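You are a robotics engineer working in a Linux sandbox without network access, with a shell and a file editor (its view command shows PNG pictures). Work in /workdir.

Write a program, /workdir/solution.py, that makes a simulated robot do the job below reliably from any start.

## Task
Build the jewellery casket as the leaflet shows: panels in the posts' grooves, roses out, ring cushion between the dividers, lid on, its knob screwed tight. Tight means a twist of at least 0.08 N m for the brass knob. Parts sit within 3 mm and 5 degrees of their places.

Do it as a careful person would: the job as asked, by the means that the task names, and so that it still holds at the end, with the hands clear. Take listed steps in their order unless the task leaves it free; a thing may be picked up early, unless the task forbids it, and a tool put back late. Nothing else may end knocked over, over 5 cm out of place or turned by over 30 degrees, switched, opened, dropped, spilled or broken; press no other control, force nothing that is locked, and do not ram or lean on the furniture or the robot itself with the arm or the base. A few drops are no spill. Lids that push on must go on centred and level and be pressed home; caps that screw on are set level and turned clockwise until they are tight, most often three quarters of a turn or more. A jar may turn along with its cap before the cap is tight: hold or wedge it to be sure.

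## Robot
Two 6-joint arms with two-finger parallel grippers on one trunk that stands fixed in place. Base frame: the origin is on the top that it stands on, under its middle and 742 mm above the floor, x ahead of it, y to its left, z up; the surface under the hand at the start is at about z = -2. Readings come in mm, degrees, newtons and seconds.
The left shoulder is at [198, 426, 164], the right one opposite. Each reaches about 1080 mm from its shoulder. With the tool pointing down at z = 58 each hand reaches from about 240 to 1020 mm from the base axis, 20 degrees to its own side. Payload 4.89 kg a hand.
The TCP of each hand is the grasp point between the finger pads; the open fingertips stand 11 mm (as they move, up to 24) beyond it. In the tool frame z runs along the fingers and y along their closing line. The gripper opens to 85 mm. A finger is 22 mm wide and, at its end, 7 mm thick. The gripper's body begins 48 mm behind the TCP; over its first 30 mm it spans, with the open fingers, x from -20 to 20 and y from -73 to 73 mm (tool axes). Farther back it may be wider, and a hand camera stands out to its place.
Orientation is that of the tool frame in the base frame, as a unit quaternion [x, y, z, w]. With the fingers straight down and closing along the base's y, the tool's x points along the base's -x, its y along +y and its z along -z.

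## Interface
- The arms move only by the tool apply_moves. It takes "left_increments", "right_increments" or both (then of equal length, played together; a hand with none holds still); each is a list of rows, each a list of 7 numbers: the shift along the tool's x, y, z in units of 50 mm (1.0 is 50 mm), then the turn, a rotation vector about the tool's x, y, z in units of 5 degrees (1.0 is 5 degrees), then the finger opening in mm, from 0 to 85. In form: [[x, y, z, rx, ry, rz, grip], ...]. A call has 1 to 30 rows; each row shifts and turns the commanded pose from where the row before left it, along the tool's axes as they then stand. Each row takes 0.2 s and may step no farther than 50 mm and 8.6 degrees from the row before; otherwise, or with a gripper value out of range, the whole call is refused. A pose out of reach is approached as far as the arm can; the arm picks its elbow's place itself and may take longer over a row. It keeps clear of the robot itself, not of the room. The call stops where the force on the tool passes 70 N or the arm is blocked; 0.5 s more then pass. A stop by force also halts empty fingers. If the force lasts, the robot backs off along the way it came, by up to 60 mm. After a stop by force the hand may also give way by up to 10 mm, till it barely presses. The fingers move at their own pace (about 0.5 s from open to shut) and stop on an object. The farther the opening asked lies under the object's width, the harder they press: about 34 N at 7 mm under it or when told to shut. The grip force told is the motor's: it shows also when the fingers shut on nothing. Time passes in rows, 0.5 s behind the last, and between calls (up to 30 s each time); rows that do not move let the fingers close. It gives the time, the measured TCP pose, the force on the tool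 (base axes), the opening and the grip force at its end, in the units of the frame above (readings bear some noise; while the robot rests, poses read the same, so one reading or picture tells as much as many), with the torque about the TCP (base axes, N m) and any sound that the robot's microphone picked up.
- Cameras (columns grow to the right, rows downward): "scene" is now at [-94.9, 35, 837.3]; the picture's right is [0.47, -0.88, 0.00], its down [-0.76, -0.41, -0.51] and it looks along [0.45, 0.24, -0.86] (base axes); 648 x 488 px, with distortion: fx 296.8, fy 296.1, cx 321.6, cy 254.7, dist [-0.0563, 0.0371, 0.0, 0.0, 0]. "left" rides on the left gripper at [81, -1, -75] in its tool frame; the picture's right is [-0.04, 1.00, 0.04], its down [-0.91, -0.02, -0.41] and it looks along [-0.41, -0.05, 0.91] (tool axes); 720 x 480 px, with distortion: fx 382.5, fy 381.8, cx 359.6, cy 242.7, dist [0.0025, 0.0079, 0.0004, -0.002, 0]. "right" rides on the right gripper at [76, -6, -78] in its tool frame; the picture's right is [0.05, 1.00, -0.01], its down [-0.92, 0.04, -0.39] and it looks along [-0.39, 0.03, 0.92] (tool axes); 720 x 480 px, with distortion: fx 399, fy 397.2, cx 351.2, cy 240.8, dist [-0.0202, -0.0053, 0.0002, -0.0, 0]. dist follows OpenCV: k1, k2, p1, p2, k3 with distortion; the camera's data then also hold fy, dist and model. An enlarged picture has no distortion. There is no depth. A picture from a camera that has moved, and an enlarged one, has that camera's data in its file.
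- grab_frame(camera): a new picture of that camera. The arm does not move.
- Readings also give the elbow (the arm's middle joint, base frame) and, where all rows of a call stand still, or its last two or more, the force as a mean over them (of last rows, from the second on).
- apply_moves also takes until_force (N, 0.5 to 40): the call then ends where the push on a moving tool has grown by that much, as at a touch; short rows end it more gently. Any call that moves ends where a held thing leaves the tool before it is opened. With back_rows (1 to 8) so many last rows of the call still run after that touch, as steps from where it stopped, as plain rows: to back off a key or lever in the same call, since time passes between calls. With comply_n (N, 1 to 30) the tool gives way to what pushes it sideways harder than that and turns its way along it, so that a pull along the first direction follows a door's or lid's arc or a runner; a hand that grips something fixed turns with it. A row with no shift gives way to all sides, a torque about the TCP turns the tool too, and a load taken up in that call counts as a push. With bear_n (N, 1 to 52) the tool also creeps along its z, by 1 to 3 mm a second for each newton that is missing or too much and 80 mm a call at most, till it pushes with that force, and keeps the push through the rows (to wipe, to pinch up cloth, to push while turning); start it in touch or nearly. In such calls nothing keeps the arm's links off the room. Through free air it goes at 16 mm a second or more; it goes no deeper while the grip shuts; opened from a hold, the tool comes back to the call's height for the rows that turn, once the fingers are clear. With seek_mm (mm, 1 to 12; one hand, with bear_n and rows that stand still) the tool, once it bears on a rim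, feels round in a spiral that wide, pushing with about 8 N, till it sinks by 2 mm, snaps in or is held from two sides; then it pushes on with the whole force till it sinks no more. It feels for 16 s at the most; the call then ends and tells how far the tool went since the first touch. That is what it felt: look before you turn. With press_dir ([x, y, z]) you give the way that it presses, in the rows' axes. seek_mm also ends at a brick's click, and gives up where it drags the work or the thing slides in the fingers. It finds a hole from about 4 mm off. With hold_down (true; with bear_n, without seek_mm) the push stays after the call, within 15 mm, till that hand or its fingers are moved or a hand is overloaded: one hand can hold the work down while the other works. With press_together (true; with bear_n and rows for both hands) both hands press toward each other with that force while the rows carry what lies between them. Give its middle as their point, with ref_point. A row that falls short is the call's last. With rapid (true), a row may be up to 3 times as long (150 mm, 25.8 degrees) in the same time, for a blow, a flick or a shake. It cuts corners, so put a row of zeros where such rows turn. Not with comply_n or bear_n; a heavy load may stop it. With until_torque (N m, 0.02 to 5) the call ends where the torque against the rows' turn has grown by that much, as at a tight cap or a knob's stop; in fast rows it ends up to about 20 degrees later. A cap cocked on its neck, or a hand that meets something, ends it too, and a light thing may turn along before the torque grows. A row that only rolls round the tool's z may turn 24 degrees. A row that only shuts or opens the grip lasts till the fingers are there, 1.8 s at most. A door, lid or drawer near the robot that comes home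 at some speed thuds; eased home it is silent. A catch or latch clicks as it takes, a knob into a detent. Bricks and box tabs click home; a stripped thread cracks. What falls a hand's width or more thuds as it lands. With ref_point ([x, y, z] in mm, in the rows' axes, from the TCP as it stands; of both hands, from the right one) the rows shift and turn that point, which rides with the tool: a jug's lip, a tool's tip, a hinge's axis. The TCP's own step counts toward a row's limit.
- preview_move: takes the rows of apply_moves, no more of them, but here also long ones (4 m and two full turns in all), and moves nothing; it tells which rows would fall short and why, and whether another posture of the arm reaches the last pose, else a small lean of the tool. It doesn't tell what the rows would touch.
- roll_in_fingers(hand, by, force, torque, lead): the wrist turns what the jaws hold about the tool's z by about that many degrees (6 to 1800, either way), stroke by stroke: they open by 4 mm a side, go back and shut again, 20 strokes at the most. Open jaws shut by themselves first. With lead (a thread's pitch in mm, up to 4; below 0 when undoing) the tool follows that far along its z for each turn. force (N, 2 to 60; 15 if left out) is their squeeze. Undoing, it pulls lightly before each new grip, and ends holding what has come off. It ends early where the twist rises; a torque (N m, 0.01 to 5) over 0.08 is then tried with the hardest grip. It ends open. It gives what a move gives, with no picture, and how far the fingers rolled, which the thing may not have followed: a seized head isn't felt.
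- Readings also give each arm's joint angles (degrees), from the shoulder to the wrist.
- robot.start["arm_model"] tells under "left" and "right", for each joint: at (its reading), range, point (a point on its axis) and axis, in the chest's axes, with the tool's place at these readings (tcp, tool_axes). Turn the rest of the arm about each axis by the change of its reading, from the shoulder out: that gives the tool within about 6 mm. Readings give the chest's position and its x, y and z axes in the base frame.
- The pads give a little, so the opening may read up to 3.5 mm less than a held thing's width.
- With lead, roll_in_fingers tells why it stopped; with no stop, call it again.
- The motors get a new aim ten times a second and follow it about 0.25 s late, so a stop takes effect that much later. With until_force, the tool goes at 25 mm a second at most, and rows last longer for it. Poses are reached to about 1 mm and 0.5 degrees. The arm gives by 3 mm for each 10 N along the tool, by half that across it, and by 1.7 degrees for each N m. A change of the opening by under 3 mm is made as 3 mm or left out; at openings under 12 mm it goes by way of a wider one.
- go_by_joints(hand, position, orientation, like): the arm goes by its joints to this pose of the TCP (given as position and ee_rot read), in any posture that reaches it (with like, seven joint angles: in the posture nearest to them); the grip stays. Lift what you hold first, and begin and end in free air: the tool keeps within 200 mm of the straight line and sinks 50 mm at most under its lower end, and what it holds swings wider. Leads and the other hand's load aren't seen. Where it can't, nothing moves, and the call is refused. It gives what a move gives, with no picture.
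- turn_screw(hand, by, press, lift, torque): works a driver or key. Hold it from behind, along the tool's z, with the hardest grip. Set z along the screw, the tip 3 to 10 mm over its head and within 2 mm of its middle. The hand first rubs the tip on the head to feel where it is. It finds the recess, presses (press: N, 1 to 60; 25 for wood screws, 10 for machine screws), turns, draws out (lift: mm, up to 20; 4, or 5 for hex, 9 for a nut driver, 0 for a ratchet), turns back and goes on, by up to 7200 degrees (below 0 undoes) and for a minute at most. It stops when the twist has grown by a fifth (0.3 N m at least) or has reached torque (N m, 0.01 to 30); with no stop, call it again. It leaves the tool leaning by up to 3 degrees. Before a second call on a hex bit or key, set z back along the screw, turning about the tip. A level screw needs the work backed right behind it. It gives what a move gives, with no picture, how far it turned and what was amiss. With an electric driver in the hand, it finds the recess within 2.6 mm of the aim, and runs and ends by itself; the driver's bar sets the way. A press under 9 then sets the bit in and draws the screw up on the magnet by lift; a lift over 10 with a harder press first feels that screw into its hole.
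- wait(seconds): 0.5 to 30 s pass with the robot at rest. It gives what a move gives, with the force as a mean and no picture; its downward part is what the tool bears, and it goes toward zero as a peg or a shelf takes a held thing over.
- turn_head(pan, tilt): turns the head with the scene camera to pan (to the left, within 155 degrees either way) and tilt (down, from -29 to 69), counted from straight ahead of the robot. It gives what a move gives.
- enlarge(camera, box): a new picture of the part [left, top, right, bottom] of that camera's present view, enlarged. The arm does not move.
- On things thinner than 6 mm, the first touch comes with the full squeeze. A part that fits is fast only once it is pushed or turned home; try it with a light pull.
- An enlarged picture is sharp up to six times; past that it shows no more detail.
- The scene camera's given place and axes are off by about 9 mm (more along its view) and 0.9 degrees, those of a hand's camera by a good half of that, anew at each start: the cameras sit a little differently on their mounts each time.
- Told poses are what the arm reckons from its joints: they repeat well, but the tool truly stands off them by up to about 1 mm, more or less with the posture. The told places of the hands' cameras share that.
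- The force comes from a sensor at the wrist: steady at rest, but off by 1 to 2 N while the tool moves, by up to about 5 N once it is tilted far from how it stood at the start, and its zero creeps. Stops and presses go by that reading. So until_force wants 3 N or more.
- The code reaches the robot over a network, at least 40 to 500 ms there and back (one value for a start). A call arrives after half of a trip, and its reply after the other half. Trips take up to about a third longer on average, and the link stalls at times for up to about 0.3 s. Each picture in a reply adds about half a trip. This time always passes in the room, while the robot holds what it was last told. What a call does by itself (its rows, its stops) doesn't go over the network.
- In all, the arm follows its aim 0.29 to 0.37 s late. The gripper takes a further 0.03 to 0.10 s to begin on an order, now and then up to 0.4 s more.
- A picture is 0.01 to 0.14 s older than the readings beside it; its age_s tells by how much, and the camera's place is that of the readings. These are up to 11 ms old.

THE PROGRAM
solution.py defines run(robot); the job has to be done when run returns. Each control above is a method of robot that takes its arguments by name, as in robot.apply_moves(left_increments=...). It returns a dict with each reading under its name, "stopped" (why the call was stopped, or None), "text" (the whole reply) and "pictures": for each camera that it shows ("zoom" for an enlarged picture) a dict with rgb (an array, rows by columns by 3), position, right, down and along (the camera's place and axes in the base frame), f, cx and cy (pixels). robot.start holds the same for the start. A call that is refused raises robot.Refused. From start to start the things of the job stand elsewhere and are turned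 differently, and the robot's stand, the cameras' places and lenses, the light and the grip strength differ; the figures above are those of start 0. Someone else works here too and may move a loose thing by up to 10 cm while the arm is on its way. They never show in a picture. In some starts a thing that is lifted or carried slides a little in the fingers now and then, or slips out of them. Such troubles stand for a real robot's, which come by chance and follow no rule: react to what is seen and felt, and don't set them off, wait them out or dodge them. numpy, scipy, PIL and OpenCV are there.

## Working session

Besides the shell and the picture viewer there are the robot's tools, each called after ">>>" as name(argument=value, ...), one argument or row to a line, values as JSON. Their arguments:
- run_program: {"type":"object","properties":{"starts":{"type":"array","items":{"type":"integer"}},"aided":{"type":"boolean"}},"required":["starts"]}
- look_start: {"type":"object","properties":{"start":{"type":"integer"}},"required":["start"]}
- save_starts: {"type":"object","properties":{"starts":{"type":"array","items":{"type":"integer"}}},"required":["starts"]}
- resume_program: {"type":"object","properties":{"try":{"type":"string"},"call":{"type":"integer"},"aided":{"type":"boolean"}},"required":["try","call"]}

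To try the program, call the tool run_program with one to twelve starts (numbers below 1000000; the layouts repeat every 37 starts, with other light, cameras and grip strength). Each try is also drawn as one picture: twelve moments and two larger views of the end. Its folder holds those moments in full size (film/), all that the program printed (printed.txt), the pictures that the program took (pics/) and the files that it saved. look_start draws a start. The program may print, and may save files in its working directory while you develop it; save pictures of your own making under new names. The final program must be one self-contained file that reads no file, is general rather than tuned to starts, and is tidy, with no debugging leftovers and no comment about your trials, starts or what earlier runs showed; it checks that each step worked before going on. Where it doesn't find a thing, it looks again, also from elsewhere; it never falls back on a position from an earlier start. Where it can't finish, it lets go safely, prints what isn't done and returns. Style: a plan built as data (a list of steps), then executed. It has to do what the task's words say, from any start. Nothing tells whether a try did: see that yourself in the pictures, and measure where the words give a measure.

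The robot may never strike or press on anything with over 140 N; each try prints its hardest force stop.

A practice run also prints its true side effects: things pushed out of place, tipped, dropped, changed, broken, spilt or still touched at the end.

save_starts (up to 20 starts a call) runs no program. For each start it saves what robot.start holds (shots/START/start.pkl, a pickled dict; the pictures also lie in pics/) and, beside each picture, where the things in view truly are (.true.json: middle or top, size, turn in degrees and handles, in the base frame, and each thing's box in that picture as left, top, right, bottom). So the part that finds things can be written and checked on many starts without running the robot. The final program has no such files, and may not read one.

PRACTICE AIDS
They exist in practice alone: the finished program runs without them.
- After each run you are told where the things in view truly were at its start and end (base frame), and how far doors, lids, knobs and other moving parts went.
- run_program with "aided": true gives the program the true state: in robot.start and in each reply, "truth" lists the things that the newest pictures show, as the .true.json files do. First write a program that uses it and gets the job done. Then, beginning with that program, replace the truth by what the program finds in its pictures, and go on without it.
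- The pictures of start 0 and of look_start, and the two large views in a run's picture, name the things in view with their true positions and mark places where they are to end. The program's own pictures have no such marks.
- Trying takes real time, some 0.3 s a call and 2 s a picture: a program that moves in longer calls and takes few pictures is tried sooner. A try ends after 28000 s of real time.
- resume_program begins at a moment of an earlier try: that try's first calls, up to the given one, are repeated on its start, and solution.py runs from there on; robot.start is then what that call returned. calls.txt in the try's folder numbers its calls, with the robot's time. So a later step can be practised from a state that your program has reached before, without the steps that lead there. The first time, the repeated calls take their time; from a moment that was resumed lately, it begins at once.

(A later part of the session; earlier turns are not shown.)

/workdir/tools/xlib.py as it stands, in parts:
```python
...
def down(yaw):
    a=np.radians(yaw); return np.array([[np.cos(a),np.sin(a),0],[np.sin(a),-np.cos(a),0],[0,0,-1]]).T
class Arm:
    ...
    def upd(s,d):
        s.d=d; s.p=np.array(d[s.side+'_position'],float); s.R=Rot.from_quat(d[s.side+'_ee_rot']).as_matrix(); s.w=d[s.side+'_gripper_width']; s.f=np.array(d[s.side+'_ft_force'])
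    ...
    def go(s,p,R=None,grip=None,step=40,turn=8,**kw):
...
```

>>> run_program(
  starts=[0,7,26],
  aided=true,
)

```text
start 0: the program ran to its end; ended at 122 s after 165 calls; force stops 0; side effects: none; picture: runs/005_start0/film.png
truly, at the start (base frame, mm): corner post middle [342.0, 489.0, 38.0], turned 52.0 degrees; corner post middle [330.0, 432.0, 39.0], turned 60.0 degrees; corner post middle [297.0, 392.0, 39.0], turned -129.0 degrees; corner post middle [265.0, 352.0, 39.0], turned -30.0 degrees; long rose panel middle [597.0, 463.0, 32.0], turned 50.0 degrees; long rose panel middle [646.0, 444.0, 32.0], turned 61.0 degrees; short rose panel middle [496.0, 534.0, 32.0], turned 55.0 degrees; short rose panel middle [457.0, 583.0, 32.0], turned 51.0 degrees; divider middle [557.0, 508.0, 24.0], turned 51.0 degrees; divider middle [486.0, 566.0, 24.0], turned 51.0 degrees; ring cushion middle [197.0, 246.0, 22.0], turned 62.0 degrees; casket lid middle [303.0, 126.0, 28.0], turned 51.0 degrees; brass knob middle [158.0, 167.0, 20.0], turned 116.0 degrees; casket leaflet middle [625.0, 180.0, 131.0], turned -128.0 degrees; casket plinth middle [425.0, 321.0, 19.0], turned -129.0 degrees; yellow shorts middle [189.0, -118.0, 31.0], its own corners (two of the hem, then the upper outer ends) [[149.0, -153.0, -1.0], [244.0, -224.0, 0.0], [323.0, -148.0, 2.0], [224.0, -33.0, 1.0]], the middle of its top edge [260.0, -155.0, 0.0], 18% lying open
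truly, at the end (base frame, mm): corner post middle [342.0, 489.0, 38.0], turned 52.0 degrees; corner post middle [330.0, 432.0, 39.0], turned 60.0 degrees; corner post middle [297.0, 392.0, 39.0], turned -129.0 degrees; corner post middle [265.0, 352.0, 39.0], turned -30.0 degrees; long rose panel middle [597.0, 463.0, 32.0], turned 50.0 degrees; long rose panel middle [646.0, 444.0, 32.0], turned 61.0 degrees; short rose panel middle [496.0, 534.0, 32.0], turned 55.0 degrees; short rose panel middle [457.0, 583.0, 32.0], turned 51.0 degrees; divider middle [557.0, 508.0, 24.0], turned 51.0 degrees; divider middle [486.0, 566.0, 24.0], turned 51.0 degrees; ring cushion middle [197.0, 246.0, 22.0], turned 62.0 degrees; casket lid middle [303.0, 126.0, 28.0], turned 51.0 degrees; brass knob middle [158.0, 167.0, 20.0], turned 116.0 degrees; casket plinth middle [425.0, 321.0, 19.0], turned -129.0 degrees; blue work board middle [394.0, 346.0, 9.0], turned -129.0 degrees; casket leaflet middle [625.0, 180.0, 131.0], turned -128.0 degrees
.................................................................................................................................................................................................................................................................................................................................................................................................................................................................................................................................................................................................................................................................................................................................................................................................................................................................................................................................................................................................................................................................................................................................................................................................................................................................................................................................................................................................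..................................................................................................................................................................................................................................................................................................................................................................................................................................................................................................................................................................................................................................................................................................................................................................................................................................................................................................................................................................................................................................................................................................................................................................................................

start 7: the program ran to its end; ended at 125 s after 165 calls; force stops 0; side effects: none; picture: runs/005_start7/film.png
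truly, at the start (base frame, mm): corner post middle [422.0, 438.0, 36.0], turned 25.0 degrees; corner post middle [413.0, 396.0, 37.0], turned -136.0 degrees; corner post middle [339.0, 379.0, 16.0], turned -1.0 degrees; corner post middle [283.0, 312.0, 36.0], turned 74.0 degrees; long rose panel middle [665.0, 413.0, 30.0], turned 44.0 degrees; long rose panel middle [693.0, 404.0, 30.0], turned 41.0 degrees; short rose panel middle [617.0, 478.0, 30.0], turned 7.0 degrees; short rose panel middle [647.0, 430.0, 30.0], turned 43.0 degrees; divider middle [546.0, 544.0, 23.0], turned 77.0 degrees; divider middle [574.0, 506.0, 23.0], turned 44.0 degrees; ring cushion middle [257.0, 223.0, 21.0], turned 28.0 degrees; casket lid middle [375.0, 98.0, 27.0], turned 48.0 degrees; brass knob middle [225.0, 147.0, 19.0], turned 135.0 degrees; blue work board middle [465.0, 308.0, 9.0], turned -136.0 degrees; casket plinth middle [491.0, 281.0, 18.0], turned -136.0 degrees; casket leaflet middle [671.0, 136.0, 131.0], turned -134.0 degrees
truly, at the end (base frame, mm): corner post middle [422.0, 438.0, 36.0], turned 25.0 degrees; corner post middle [413.0, 396.0, 37.0], turned -136.0 degrees; corner post middle [339.0, 379.0, 16.0], turned -1.0 degrees; corner post middle [283.0, 312.0, 36.0], turned 74.0 degrees; long rose panel middle [665.0, 413.0, 30.0], turned 44.0 degrees; long rose panel middle [693.0, 404.0, 30.0], turned 41.0 degrees; short rose panel middle [617.0, 478.0, 30.0], turned 7.0 degrees; short rose panel middle [647.0, 430.0, 30.0], turned 43.0 degrees; divider middle [546.0, 544.0, 23.0], turned 77.0 degrees; divider middle [574.0, 506.0, 23.0], turned 44.0 degrees; ring cushion middle [257.0, 223.0, 21.0], turned 28.0 degrees; casket lid middle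 [375.0, 98.0, 27.0], turned 48.0 degrees; brass knob middle [225.0, 147.0, 19.0], turned 135.0 degrees; casket plinth middle [491.0, 281.0, 18.0], turned -136.0 degrees; blue work board middle [465.0, 308.0, 9.0], turned -136.0 degrees; casket leaflet middle [671.0, 136.0, 131.0], turned -134.0 degrees
...............................................................................................................................................................................................................................................................................................................................................................................................................................................................................................................................................................................................................................................................................................................................................................................................................................................................................................................................................................................................................................................................................................................................................................................................................................................................................................................................................................................................................................................................................................................................................................................................................................................................................................................................................................................................................................................................................................................................................................................................................................................................................................................................................................................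....................................................................................................................................................................................................................................................................................................................................................................................................................

start 26: the program ran to its end; ended at 115 s after 165 calls; force stops 0; side effects: none; picture: runs/005_start26/film.png
truly, at the start (base frame, mm): corner post middle [457.0, 408.0, 35.0], turned 47.0 degrees; corner post middle [403.0, 351.0, 35.0], turned -162.0 degrees; corner post middle [355.0, 337.0, 32.0], turned -40.0 degrees; corner post middle [310.0, 298.0, 36.0], turned 34.0 degrees; long rose panel middle [642.0, 360.0, 30.0], turned 42.0 degrees; long rose panel middle [659.0, 346.0, 30.0], turned 43.0 degrees; short rose panel middle [570.0, 439.0, 30.0], turned 43.0 degrees; short rose panel middle [530.0, 489.0, 30.0], turned 48.0 degrees; divider middle [581.0, 415.0, 22.0], turned 47.0 degrees; divider middle [497.0, 506.0, 22.0], turned 45.0 degrees; ring cushion middle [238.0, 220.0, 21.0], turned 93.0 degrees; casket lid middle [324.0, 72.0, 26.0], turned 44.0 degrees; brass knob middle [190.0, 143.0, 19.0], turned -8.0 degrees; casket leaflet middle [606.0, 71.0, 131.0], turned -140.0 degrees; casket plinth middle [455.0, 250.0, 18.0], turned -137.0 degrees; blue work board middle [430.0, 277.0, 8.0], turned -137.0 degrees
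truly, at the end (base frame, mm): corner post middle [457.0, 408.0, 35.0], turned 47.0 degrees; corner post middle [403.0, 351.0, 35.0], turned -162.0 degrees; corner post middle [355.0, 337.0, 32.0], turned -40.0 degrees; corner post middle [310.0, 298.0, 36.0], turned 34.0 degrees; long rose panel middle [642.0, 360.0, 30.0], turned 42.0 degrees; long rose panel middle [659.0, 346.0, 30.0], turned 43.0 degrees; short rose panel middle [570.0, 439.0, 30.0], turned 43.0 degrees; short rose panel middle [530.0, 489.0, 30.0], turned 48.0 degrees; divider middle [581.0, 415.0, 22.0], turned 47.0 degrees; divider middle [497.0, 506.0, 22.0], turned 45.0 degrees; ring cushion middle [238.0, 220.0, 21.0], turned 93.0 degrees; casket lid middle [324.0, 72.0, 26.0], turned 44.0 degrees; brass knob middle [190.0, 143.0, 19.0], turned -8.0 degrees; casket plinth middle [455.0, 250.0, 18.0], turned -137.0 degrees; blue work board middle [430.0, 277.0, 8.0], turned -137.0 degrees; casket leaflet middle [606.0, 71.0, 131.0], turned -140.0 degrees
....................................................................................................................................................................................................................................................................................................................................................................................................................................................................................................................................................................................................................................................................................................................................................................................................................................................................................................................................................................................................................................................................................................................................................................................................................................................................................................................................................................................................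...............................................................................................................................................................................................................................................................................................................................................................................................................................................................................................................................................................................................................................................................................................................................................................................................................................................................................................................................................................................................................................................................................................................................................................................................
```

```bash
cd /workdir; ls runs; cut -c1-110 runs/005_start0/printed.txt | sed -n 4,40p; tail -17 runs/005_start0/printed.txt | head -16| cut -c1-420
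```

```text
003_start0
004_start0
005_start0
005_start26
005_start7
go left [400 300 450] -> [400.2 300.8 451.5] rot err [ 0.17 -0.06 -0.07] F [-0.1  0.8 -0.1] w 85.2 None [7.6, 
go left [285.7 144.7 231. ] -> [286.3 144.1 231.3] rot err [0.04 0.11 0.18] F [-0.4 -0.3 -0.1] w 85.2 None [28
  wait [286.5 144.1 231.4] [0.382, 0.924, -0.001, 0.001]
go left [303.5 124.2 161. ] -> [303.9 123.5 161. ] rot err [-0.07  0.09  0.05] F [-0.4  0.   0.3] w 85.2 None 
  wait [304.  123.5 161.2] [0.793, 0.609, -0.001, 0.0]
go left [309.1 126.6 181. ] -> [309.2 126.2 180.7] rot err [0.1  0.13 0.06] F [-0.7 -0.4  0.1] w 85.2 None [29
  wait [309.2 126.2 180.6] [0.991, 0.131, -0.001, 0.001]
go left [304.3 127.4 161. ] -> [304.5 127.9 160.6] rot err [ 0.11  0.01 -0.18] F [ 0.  -0.1  1.1] w 85.2 None 
  wait [304.5 127.9 160.6] [-0.129, 0.992, 0.001, 0.0]
go left [300.5 120.4 181. ] -> [300.  119.9 180.5] rot err [-0.27 -0.21 -0.21] F [-0.6 -0.5  0.3] w 85.2 None 
  wait [300.1 120.  180.5] [-0.607, 0.794, -0.003, 0.0]
go left [315.8 114.6 121. ] -> [315.9 114.8 121.1] rot err [ 0.21 -0.09  0.18] F [-0.1 -0.2  0.2] w 85.2 None 
  wait [315.7 114.8 121.2] [0.38, 0.925, 0.002, 0.0]
go left [342.2  88.3 149.1] -> [341.4  88.  149.5] rot err [ 0.34  0.01 -0.14] F [-0.5  0.3 -0.7] w 85.2 None 
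  wait [341.5  88.1 149.3] [0.376, 0.903, 0.082, -0.191]
go left [281.  149.4 157. ] -> [282.  149.1 156.3] rot err [-0.3  -0.19  0.24] F [-0.9  0.1  0.3] w 85.2 None 
  wait [282.2 149.1 156.4] [0.378, 0.917, -0.052, 0.116]
go left [354.  145.2 149. ] -> [353.9 145.5 150. ] rot err [ 0.15  0.4  -0.07] F [-0.6 -0.1  0.1] w 85.2 None 
  wait [353.8 145.4 149.9] [0.358, 0.911, -0.142, -0.148]
go left [285.2  76.2 149.8] -> [285.2  75.8 149.8] rot err [ 0.15  0.16 -0.27] F [-0.5  0.5  0.4] w 85.2 None 
  wait [284.8  76.  149.9] [0.393, 0.896, 0.208, -0.006]
go left [287.8  74.  153.9] -> [288.   74.4 153.9] rot err [0. 0. 0.] F [-0.3  0.7 -0.5] w 85.2 None [50.1, 2.
go left [287.8  74.  153.9] -> [288.   74.4 153.9] rot err [0. 0. 0.] F [-0.1  0.8 -0.1] w 85.2 None [50.1, 2.
go left [287.8  74.  153.9] -> [286.9  74.  153.9] rot err [0. 0. 0.] F [-0.1  0.9 -0.4] w 85.2 None [50.2, 2.
go left [289.9  72.  157.9] -> [290.4  71.7 157.6] rot err [0. 0. 0.] F [-0.1  0.5 -0.2] w 85.2 None [50.1, 2.
go left [289.9  72.  157.9] -> [290.4  71.6 157.5] rot err [0. 0. 0.] F [-0.2  1.1 -0.1] w 85.2 None [50.1, 2.
go left [289.9  72.  157.9] -> [289.9  72.6 158.7] rot err [0. 0. 0.] F [-0.1  0.2  0.2] w 85.2 None [50.1, 2.
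go left [292.9  70.6 162.7] -> [292.3  70.3 162.7] rot err [0. 0. 0.] F [0.2 0.7 0. ] w 85.2 None [50.0, 2.6, 
go left [292.9  70.6 162.7] -> [293.3  70.8 162.8] rot err [0. 0. 0.] F [ 0.   0.1 -0.2] w 85.2 None [49.9, 2.
go left [292.9  70.6 162.7] -> [293.3  70.8 162.8] rot err [0. 0. 0.] F [ 0.1  0.2 -0.2] w 85.2 None [49.9, 2.
go left [369.1  71.6 175.5] -> [368.7  71.5 175.4] rot err [ 0.11  0.08 -0.03] F [-0.5  0.1 -0.5] w 85.2 None 
  wait [368.7  71.6 175.4] [0.326, 0.922, 0.07, -0.195]
go left [283.6 140.8 175.5] -> [283.2 140.8 175.5] rot err [-0.2  -0.06  0.01] F [-0.1  0.  -0.8] w 85.2 None 
  wait [283.3 140.4 175.4] [0.326, 0.922, 0.068, -0.199]
go left [198.1 210.1 175.5] -> [197.9 210.6 174.8] rot err [-0.05  0.13  0.19] F [-0.5  0.4 -0.2] w 85.2 None 
  wait [197.9 210.5 174.9] [0.325, 0.923, 0.071, -0.196]
go left [308.1 314.  175.5] -> [308.5 313.1 175.9] rot err [-0.15  0.31 -0.2 ] F [-0.3  0.3 -0.7] w 85.2 None 
240 0 ['every row is in reach', 'every row is in reach', 'every row is in reach', 'every row is in reach']
240 15 ['every row is in reach', 'every row is in reach', 'every row is in reach', 'every row is in reach']
240 25 ['every row is in reach', 'every row is in reach', 'every row is in reach', 'every row is in reach']
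220 0 ['every row is in reach', 'every row is in reach', 'every row is in reach', 'every row is in reach']
220 15 ['every row is in reach', 'every row is in reach', 'every row is in reach', 'every row is in reach']
220 25 ['every row is in reach', 'every row is in reach', 'every row is in reach', 'every row is in reach']
200 0 ["left hand would fall short: row 5 (row 5: the arm would meet the robot's body; short by 11.0 mm and 4.0 degrees; no clear posture reaches the last pose from here; it does with the tool turned by [11.0", "left hand would fall short: row 5 (row 5: the arm would meet the robot's body; short by 12.0 mm and 0.0 degrees; no clear posture reaches the last pose from here; it does with the tool turned by [0.0,", "left
200 15 ['every row is in reach', 'every row is in reach', 'every row is in reach', 'every row is in reach']
200 25 ['every row is in reach', 'every row is in reach', 'every row is in reach', 'every row is in reach']
185 0 ["left hand would fall short: row 5 (row 5: the arm would meet the robot's body; short by 23.0 mm and 8.0 degrees; no clear posture reaches the last pose from here; it does with the tool turned by [11.0", "left hand would fall short: row 5 (row 5: the arm would meet the robot's body; short by 23.0 mm and 1.0 degrees; no clear posture reaches the last pose from here; it does with the tool turned by [0.0,", "left
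185 15 ['every row is in reach', 'every row is in reach', 'every row is in reach', 'every row is in reach']
185 25 ['every row is in reach', 'every row is in reach', 'every row is in reach', 'every row is in reach']
170 0 ["left hand would fall short: row 5 (row 5: the arm would meet the robot's body; short by 43.0 mm and 16.0 degrees; no clear posture reaches the last pose from here; it does with the tool turned by [11.", "left hand would fall short: row 5 (row 5: the arm would meet the robot's body; short by 42.0 mm and 1.0 degrees; no clear posture reaches the last pose from here; it does with the tool turned by [11.0", "left
170 15 ['every row is in reach', 'every row is in reach', 'every row is in reach', 'every row is in reach']
170 25 ['every row is in reach', 'every row is in reach', 'every row is in reach', 'every row is in reach']
{'stopped': None, 'text': 'every row is in reach', 'every row is in reach': '', 'pictures': {}}
```

```bash
cd /workdir && cat tools/xlib.py > solution.py; cat >> solution.py <<'E'
def run(robot):
    L=Arm(robot,'left'); Rr=Arm(robot,'right')
    Rr.go([Rr.p[0],Rr.p[1],400]); Rr.go([450,-400,400])
    L.go([400,500,330],down(180)); L.go([425,321,130],down(180))
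    out=open('out.txt','w')
    p0=L.p.copy(); c=np.zeros(3); R0=down(180)
    def mv(ds,**kw):
        nonlocal c
        rows=[[float(x) for x in list(R0.T@np.array(d)/50)+[0,0,0,85]] for d in ds]; c=c+np.sum(ds,axis=0)
        d=robot.apply_moves(left_increments=rows,**kw); L.upd(d)
        print(np.round(c,2),np.round(L.p-p0-c,2),np.round(np.degrees(Rot.from_matrix(R0.T@L.R).as_rotvec()),2),d['time'],file=out)
    print('small steps',file=out)
    for i in range(12): mv([[0,0.2,0]])
    for i in range(8): mv([[0,-0.2,0]])
    print('hops',file=out)
    for i in range(6): mv([[0,0,5],[0,0,0],[0,0,-5]])
    print('separate hops',file=out)
    for i in range(4): mv([[0,0,5]]); mv([[0,0,-5]])
    print('descent',file=out)
    for i in range(10): mv([[0,0,-1.5]])
    print('guarded',file=out)
    for i in range(8): mv([[0,0,-1]]*3,until_force=5)
    print('zero',file=out)
    for i in range(3): mv([[0,0,0]]*10)
    print('comply',file=out)
    for i in range(4): mv([[0,0,1]]*3,comply_n=3)
    out.close()
E
```

```text
(no output)
```

>>> run_program(
  starts=[0],
  aided=true,
)

```text
start 0: the program ran to its end; ended at 79 s after 63 calls; force stops 0; side effects: none; picture: runs/006_start0/film.png
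truly, at the start (base frame, mm): corner post middle [342.0, 489.0, 38.0], turned 52.0 degrees; corner post middle [330.0, 432.0, 39.0], turned 60.0 degrees; corner post middle [297.0, 392.0, 39.0], turned -129.0 degrees; corner post middle [265.0, 352.0, 39.0], turned -30.0 degrees; long rose panel middle [597.0, 463.0, 32.0], turned 50.0 degrees; long rose panel middle [646.0, 444.0, 32.0], turned 61.0 degrees; short rose panel middle [496.0, 534.0, 32.0], turned 55.0 degrees; short rose panel middle [457.0, 583.0, 32.0], turned 51.0 degrees; divider middle [557.0, 508.0, 24.0], turned 51.0 degrees; divider middle [486.0, 566.0, 24.0], turned 51.0 degrees; ring cushion middle [197.0, 246.0, 22.0], turned 62.0 degrees; casket lid middle [303.0, 126.0, 28.0], turned 51.0 degrees; brass knob middle [158.0, 167.0, 20.0], turned 116.0 degrees; casket leaflet middle [625.0, 180.0, 131.0], turned -128.0 degrees; casket plinth middle [425.0, 321.0, 19.0], turned -129.0 degrees; yellow shorts middle [189.0, -118.0, 31.0], its own corners (two of the hem, then the upper outer ends) [[149.0, -153.0, -1.0], [244.0, -224.0, 0.0], [323.0, -148.0, 2.0], [224.0, -33.0, 1.0]], the middle of its top edge [260.0, -155.0, 0.0], 18% lying open
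truly, at the end (base frame, mm): corner post middle [342.0, 489.0, 38.0], turned 52.0 degrees; corner post middle [330.0, 432.0, 39.0], turned 60.0 degrees; corner post middle [297.0, 392.0, 39.0], turned -129.0 degrees; corner post middle [265.0, 352.0, 39.0], turned -30.0 degrees; long rose panel middle [597.0, 463.0, 32.0], turned 50.0 degrees; long rose panel middle [646.0, 444.0, 32.0], turned 61.0 degrees; short rose panel middle [496.0, 534.0, 32.0], turned 55.0 degrees; short rose panel middle [457.0, 583.0, 32.0], turned 51.0 degrees; divider middle [486.0, 566.0, 24.0], turned 51.0 degrees; ring cushion middle [197.0, 246.0, 22.0], turned 62.0 degrees; casket lid middle [303.0, 126.0, 28.0], turned 51.0 degrees; brass knob middle [158.0, 167.0, 20.0], turned 116.0 degrees; casket plinth middle [425.0, 321.0, 19.0], turned -129.0 degrees; blue work board middle [394.0, 346.0, 9.0], turned -129.0 degrees; casket leaflet middle [625.0, 180.0, 131.0], turned -128.0 degrees
go right [474.  24. 400.] -> [473.9  24.2 399.3] rot err [0. 0. 0.] F [-0.1  0.  -0.3] w 85.2 None [34.3, 14.4, 0.0, 66.0, 80.4, 90.0, 34.3] t 1.4 real 0.9 []
go right [ 450 -400  400] -> [ 449.3 -400.5  401.3] rot err [0.23 0.   0.  ] F [-0.2  0.7  0.2] w 85.2 None [-17.4, -16.4, 0.0, 95.8, 79.4, 89.8, -17.4] t 4.3 real 2.0 []
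go left [400 500 330] -> [400.1 499.9 330. ] rot err [ 0.11 -0.11  0.  ] F [-0.5 -0.4  0.1] w 85.2 None [-35.7, -23.4, 0.0, 110.8, 87.4, 90.1, -35.7] t 7.1 real 1.8 []
go left [425 321 130] -> [424.8 320.5 129.9] rot err [ 0.11 -0.11 -0.11] F [-0.3  0.3  0. ] w 85.2 None [-5.5, -10.5, 0.0, 132.8, 122.3, 90.1, -5.5] t 9.3 real 1.8 []
```

```bash
cd /workdir && cat runs/006_start0/out.txt
```

```text
small steps
[0.  0.2 0. ] [0.8 0.5 0. ] [ 0.  0. -0.] 10.2
[0.  0.4 0. ] [0.8 0.3 0. ] [0.   0.   0.11] 11.2
[0.  0.6 0. ] [0.8 0.1 0. ] [0.   0.   0.11] 12.2
[0.  0.8 0. ] [ 0.8 -0.1  0. ] [0.   0.   0.11] 13.1
[0. 1. 0.] [ 0.8 -0.3  0. ] [0.   0.   0.11] 14.1
[0.  1.2 0. ] [ 0.5  0.3 -0.1] [0.   0.   0.11] 15.1
[0.  1.4 0. ] [ 0.5  0.1 -0.1] [0.   0.   0.11] 16.0
[0.  1.6 0. ] [ 0.5 -0.1 -0.1] [0.   0.   0.11] 17.0
[0.  1.8 0. ] [ 0.5 -0.3 -0.1] [0.   0.   0.11] 18.0
[0. 2. 0.] [ 0.5 -0.5 -0.1] [0.   0.   0.11] 18.9
[0.  2.2 0. ] [ 0.9  0.9 -0.2] [0.   0.   0.11] 19.9
[0.  2.4 0. ] [ 0.9  0.7 -0.2] [0.   0.   0.11] 20.9
[0.  2.2 0. ] [ 0.9  0.9 -0.2] [0.   0.   0.11] 21.8
[0. 2. 0.] [ 0.9  1.1 -0.2] [0.   0.   0.11] 22.8
[0.  1.8 0. ] [ 1.3  0.4 -0.3] [0.   0.   0.11] 23.8
[0.  1.6 0. ] [ 1.3  0.6 -0.3] [0.   0.   0.11] 24.8
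[0.  1.4 0. ] [ 1.3  0.8 -0.3] [0.   0.   0.11] 25.7
[0.  1.2 0. ] [ 0.4  0.5 -0.3] [0.   0.   0.11] 26.7
[0. 1. 0.] [ 0.4  0.7 -0.3] [0.   0.   0.11] 27.6
[0.  0.8 0. ] [ 0.4  0.9 -0.2] [0.   0.   0.11] 28.6
hops
[0.  0.8 0. ] [0.8 0.5 0. ] [0.   0.   0.11] 30.0
[0.  0.8 0. ] [1.  0.3 0.7] [0.   0.   0.11] 31.4
[0.  0.8 0. ] [1.  0.3 0.3] [0.   0.   0.11] 32.7
[0.  0.8 0. ] [1.  0.4 0.1] [0.   0.   0.11] 34.1
[0.  0.8 0. ] [1.  0.4 0.6] [0.   0.   0.11] 35.5
[0.  0.8 0. ] [1.  0.4 0.5] [0.   0.   0.11] 36.8
separate hops
[0.  0.8 5. ] [1.1 0.3 0.4] [-0.   -0.11  0.11] 37.8
[0.  0.8 0. ] [1.1 0.5 0.2] [0.   0.   0.11] 38.8
[0.  0.8 5. ] [1.2 0.5 0.2] [-0.   -0.11  0.11] 39.7
[0.  0.8 0. ] [0.9 0.4 0.3] [0.   0.   0.11] 40.7
[0.  0.8 5. ] [1.  0.3 0.1] [-0.   -0.11  0.11] 41.7
[0.  0.8 0. ] [0.8 0.4 0.6] [0.   0.   0.11] 42.6
[0.  0.8 5. ] [0.9 0.4 0.3] [-0.   -0.11  0.11] 43.6
[0.  0.8 0. ] [0.8 0.2 0. ] [0.   0.   0.11] 44.6
descent
[ 0.   0.8 -1.5] [0.8 0.6 0.7] [0.   0.   0.11] 45.5
[ 0.   0.8 -3. ] [1.1 0.6 0.4] [0.   0.   0.11] 46.5
[ 0.   0.8 -4.5] [1.1 0.5 0.2] [0.   0.   0.11] 47.5
[ 0.   0.8 -6. ] [1.  0.4 0.5] [0.   0.   0.11] 48.4
[ 0.   0.8 -7.5] [1.  0.6 0.1] [0.   0.   0.11] 49.4
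[ 0.   0.8 -9. ] [1.  0.4 0.6] [0.   0.   0.11] 50.4
[  0.    0.8 -10.5] [ 1.   0.5 -0.1] [0.   0.   0.11] 51.3
[  0.    0.8 -12. ] [1.  0.4 0. ] [0.   0.   0.11] 52.3
[  0.    0.8 -13.5] [1.  0.4 0.6] [0.   0.   0.11] 53.3
[  0.    0.8 -15. ] [0.9 0.4 0.4] [0.   0.   0.11] 54.2
guarded
[  0.    0.8 -18. ] [1.  0.5 0.3] [0.   0.   0.11] 55.6
[  0.    0.8 -21. ] [0.8 0.6 0.3] [0.   0.   0.11] 57.0
[  0.    0.8 -24. ] [1.1 0.5 0.2] [0.   0.   0.11] 58.3
[  0.    0.8 -27. ] [1.1 0.3 0. ] [0.   0.   0.11] 59.7
[  0.    0.8 -30. ] [1.3 0.7 0.3] [0.   0.   0.11] 61.1
[  0.    0.8 -33. ] [1.3 0.3 0.3] [0.   0.   0.11] 62.5
[  0.    0.8 -36. ] [1.  0.4 0.4] [0.   0.   0.11] 63.8
[  0.    0.8 -39. ] [1.  0.5 0.3] [0.   0.   0.11] 65.2
zero
[  0.    0.8 -39. ] [1.  0.5 0.4] [0.   0.   0.11] 68.0
[  0.    0.8 -39. ] [1.  0.5 0.4] [0.   0.   0.11] 70.7
[  0.    0.8 -39. ] [1.  0.5 0.4] [0.   0.   0.11] 73.5
comply
[  0.    0.8 -36. ] [1.1 0.3 0. ] [0.   0.   0.11] 74.8
[  0.    0.8 -33. ] [1.  0.3 0.3] [0.   0.   0.11] 76.2
[  0.    0.8 -30. ] [0.8 0.4 0.3] [0.   0.   0.11] 77.6
[  0.    0.8 -27. ] [0.9 0.4 0.2] [0.   0.   0.11] 79.0
```

```bash
cd /workdir && python3 - <<'E'
import pickle,cv2,numpy as np
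ims=[]
for s,idx in ((0,(0,1,9)),(7,(0,14,19)),(7,(21,23,25)),(26,(0,14,19))):
    log=pickle.load(open(f'runs/005_start{s}/log.pkl','rb'))
    ims.append(np.hstack([cv2.resize(log[i][2]['rgb'][:,:,::-1],(600,400),interpolation=cv2.INTER_AREA) for i in idx]))
    p=log[0][2]; print(p['rgb'].shape,p['f'],p['dist'],log[0][4].T@(p['position']-log[0][3]),log[0][4].T@p['along'])
cv2.imwrite('view/a.png',np.vstack(ims))
import os
from scipy.spatial.transform import Rotation as Rot
A=[]
for s in os.listdir('shots'):
    d=pickle.load(open(f'shots/{s}/start.pkl','rb'))
    for c in ('left','right'):
        p=d['pictures'][c];R=Rot.from_quat(d[c+'_ee_rot']).as_matrix()
        A.append([*p['rgb'].shape[:2],p['f'],*(R.T@(p['position']-d[c+'_position'])),*(R.T@p['along']),*p['dist'][:2]])
A=np.array(A);print(A.min(0).round(2),A.max(0).round(2))
E
```

```text
(480, 720, 3) 382.5 [ 0.0025  0.0079  0.0004 -0.002   0.    ] [ 81.64958803  -2.5537834  -75.69295189] [-0.410261   -0.05120851  0.91053278]
(480, 720, 3) 378.0 [ 0.0315  0.0027  0.001  -0.0014  0.    ] [ 80.12585697  -6.16608954 -80.31915329] [-0.40157783  0.06214202  0.91365192]
(480, 720, 3) 378.0 [ 0.0315  0.0027  0.001  -0.0014  0.    ] [ 80.12585697  -6.16608954 -80.31915329] [-0.40157783  0.06214202  0.91365192]
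(480, 720, 3) 378.4 [-0.0012  0.0091  0.      0.0014  0.    ] [ 84.49050234  -0.81199646 -81.99631501] [-0.37697407 -0.00478492  0.92618073]
[ 4.800e+02  7.200e+02  3.102e+02  7.390e+01 -6.560e+00 -8.230e+01
 -5.100e-01 -7.000e-02  8.600e-01 -4.000e-02 -3.000e-02] [ 4.800e+02  7.200e+02  4.117e+02  8.700e+01  6.400e+00 -7.360e+01
 -3.500e-01  7.000e-02  9.400e-01  4.000e-02  2.000e-02]
```

View /workdir/view/a.png

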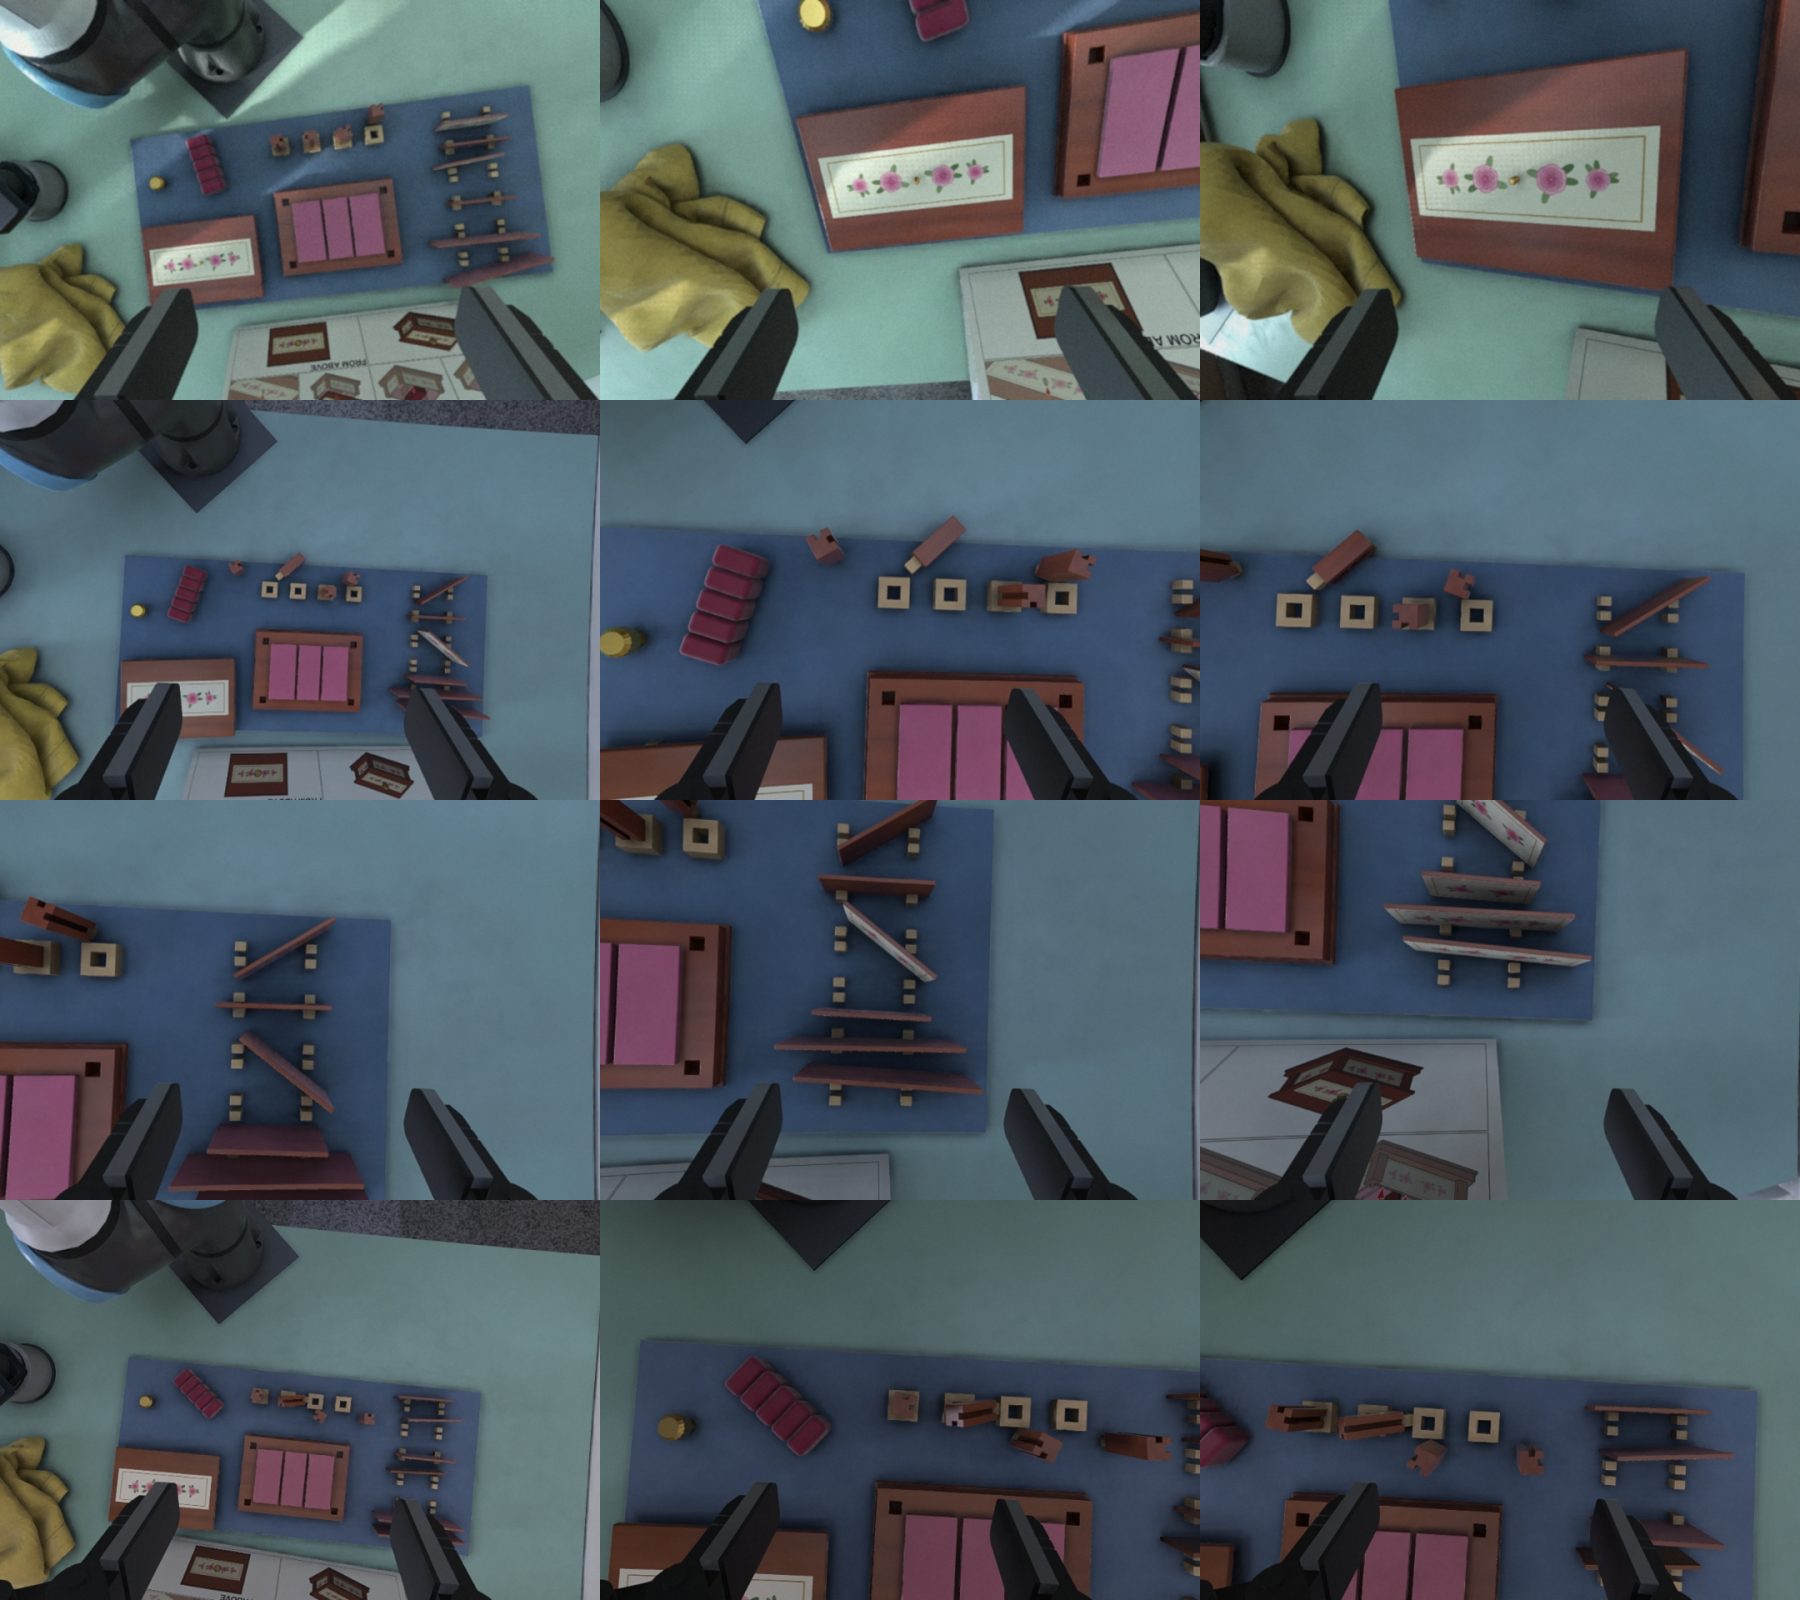

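```bash
cd /workdir && mkdir -p dev && cat > dev/metro.py <<'E'
import pickle,cv2,numpy as np
from scipy.spatial.transform import Rotation as Rot
from scipy.optimize import least_squares
np.set_printoptions(suppress=True,precision=2,linewidth=150)
def T6(x):
    T=np.eye(4);T[:3,3]=x[:3];T[:3,:3]=Rot.from_rotvec(np.radians(x[3:6])).as_matrix();return T
def told(p):
    T=np.eye(4);R=np.array([p['right'],p['down'],p['along']]).T;u,_,v=np.linalg.svd(R);T[:3,:3]=u@v;T[:3,3]=p['position'];return T
def proj(p,T,P,df=0):
    q=(P-T[:3,3])@T[:3,:3];x,y=q[...,0]/q[...,2],q[...,1]/q[...,2]
    k1,k2,p1,p2,k3=p.get('dist',np.zeros(5));r=x*x+y*y;g=1+k1*r+k2*r*r
    return np.stack([p['cx']+p['f']*(1+df)*(x*g+2*p1*x*y+p2*(r+2*x*x)),p['cy']+p.get('fy',p['f'])*(1+df)*(y*g+p1*(r+2*y*y)+2*p2*x*y)],-1)
def measure(im,px,n,w):
    t=np.stack([-n[:,1],n[:,0]],1);o=np.arange(-w-2,w+2.01,.5)
    G=px[:,None,None]+n[:,None,None]*o[None,:,None,None]+t[:,None,None]*np.arange(-2,3)[None,None,:,None]
    G=G.reshape(len(px),-1,2).astype(np.float32)
    S=cv2.remap(im,G,None,cv2.INTER_LINEAR,borderMode=cv2.BORDER_REPLICATE).reshape(len(px),len(o),5).mean(2)
    from scipy.ndimage import gaussian_filter1d
    g=-gaussian_filter1d(S,1.5,axis=1,order=1)
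    k=np.clip(g[:,3:-3].argmax(1)+3,1,len(o)-2);i=np.arange(len(px));a,b,c=g[i,k-1],g[i,k],g[i,k+1]
    return o[k]+.5*np.clip(.5*(a-c)/(a-2*b+c-1e-9),-1,1),b
C=np.array([[1,1],[-1,1],[-1,-1],[1,-1.]])
def corners(x): 
    T=T6(np.r_[x[:3],x[3],x[4],0])@T6([0,0,0,0,0,x[5]]);return np.c_[C*x[6:8]/2,np.zeros(4)]@T[:3,:3].T+T[:3,3]
def find(p,q):
    im=p['rgb'][:,:,1].astype(np.float32)
    for w in (22,5,3):
        L=[]
        for i in range(4):
            a,b=q[i],q[(i+1)%4];px=a+(b-a)*np.linspace(.12,.88,25)[:,None];d=(b-a)/np.linalg.norm(b-a);n=np.array([d[1],-d[0]]);n*=np.sign(n@(a-q.mean(0)))
            o,s=measure(im,px,np.tile(n,(25,1)),w);m=px+o[:,None]*n
            K=np.array([[p['f'],0,p['cx']],[0,p['fy'],p['cy']],[0,0,1]])
            m=cv2.undistortPoints(m[:,None],K,p['dist'])[:,0]*400
            v=cv2.fitLine(m.astype(np.float32),cv2.DIST_HUBER if w<10 else cv2.DIST_L1,0.3,1e-4,1e-4).ravel().astype(float);L.append(np.cross([v[2],v[3],400],[v[0],v[1],0]))
        q=proj(p,np.eye(4),np.array([np.cross(L[i-1],L[i]) for i in range(4)]))
    return q
def calib(s,verbose=True,run='005'):
    log=pickle.load(open(f'runs/{run}_start{s}/log.pkl','rb'));tr={t['name']:t for t in pickle.load(open(f'runs/{run}_start{s}/truth.pkl','rb'))}
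    l=tr['casket lid'];k=l['size'][0]/191
    x0=np.array([*l['centre'][:2],l['centre'][2]+3,0,0,l['yaw'],175*k,60*k])
    V=[e[2] for e in log if e[0]=='cal']
    Q=[find(p,proj(p,told(p),corners(x0))) for p in V]
    for usef in (1,0):
        def res(z): return np.concatenate([(proj(p,told(p)@T6(z[8:14]),corners(z[:8]),z[14]*usef/100)-q).ravel() for p,q in zip(V,Q)]+[[z[14]*.01]])
        r=least_squares(res,np.r_[x0,np.zeros(7)],loss='soft_l1',f_scale=.5)
        if verbose: print(s,l['centre'],l['yaw'],r.x,'rms',r.fun.std().round(2))
    if verbose: print(np.sqrt((r.fun[:-1].reshape(-1,8)**2).mean(1)))
    return log,tr,r.x
if __name__=='__main__':
    for s in (0,7,26): calib(s)
E
python3 dev/metro.py
```

```text
0 [303.0, 126.0, 28.0] 51.0 [303.34 124.87  30.69  -0.16  -0.04  50.76 169.41  59.97   1.47   4.22   8.16   0.08  -0.23   0.05   0.02] rms 0.18
0 [303.0, 126.0, 28.0] 51.0 [303.34 124.87  30.7   -0.16  -0.04  50.76 169.44  59.98   1.47   4.22   8.15   0.08  -0.23   0.05   0.  ] rms 0.18
[0.11 0.18 0.09 0.18 0.1  0.08 0.29 0.1  0.31 0.2 ]
7 [375.0, 98.0, 27.0] 48.0 [374.37  97.95  28.41   0.25  -0.01  46.98 159.14  56.33  -1.65  -2.78  -4.31   0.6   -0.18   0.97   0.59] rms 0.24
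7 [375.0, 98.0, 27.0] 48.0 [374.36  97.96  28.49   0.22  -0.03  47.01 160.04  56.64  -1.69  -2.72  -4.38   0.6   -0.16   0.94   0.  ] rms 0.24
[0.08 0.24 0.13 0.2  0.14 0.17 0.3  0.19 0.14 0.53]
26 [324.0, 72.0, 26.0] 44.0 [324.25  71.1   28.4   -0.04  -0.06  43.84 158.38  55.98   2.25  -0.4   -8.04  -0.05   0.43  -0.3    0.42] rms 0.18
26 [324.0, 72.0, 26.0] 44.0 [324.25  71.09  28.46  -0.05  -0.07  43.84 159.04  56.21   2.24  -0.36  -8.09  -0.04   0.43  -0.3    0.  ] rms 0.18
[0.08 0.18 0.27 0.17 0.17 0.09 0.11 0.25 0.22 0.19]
```

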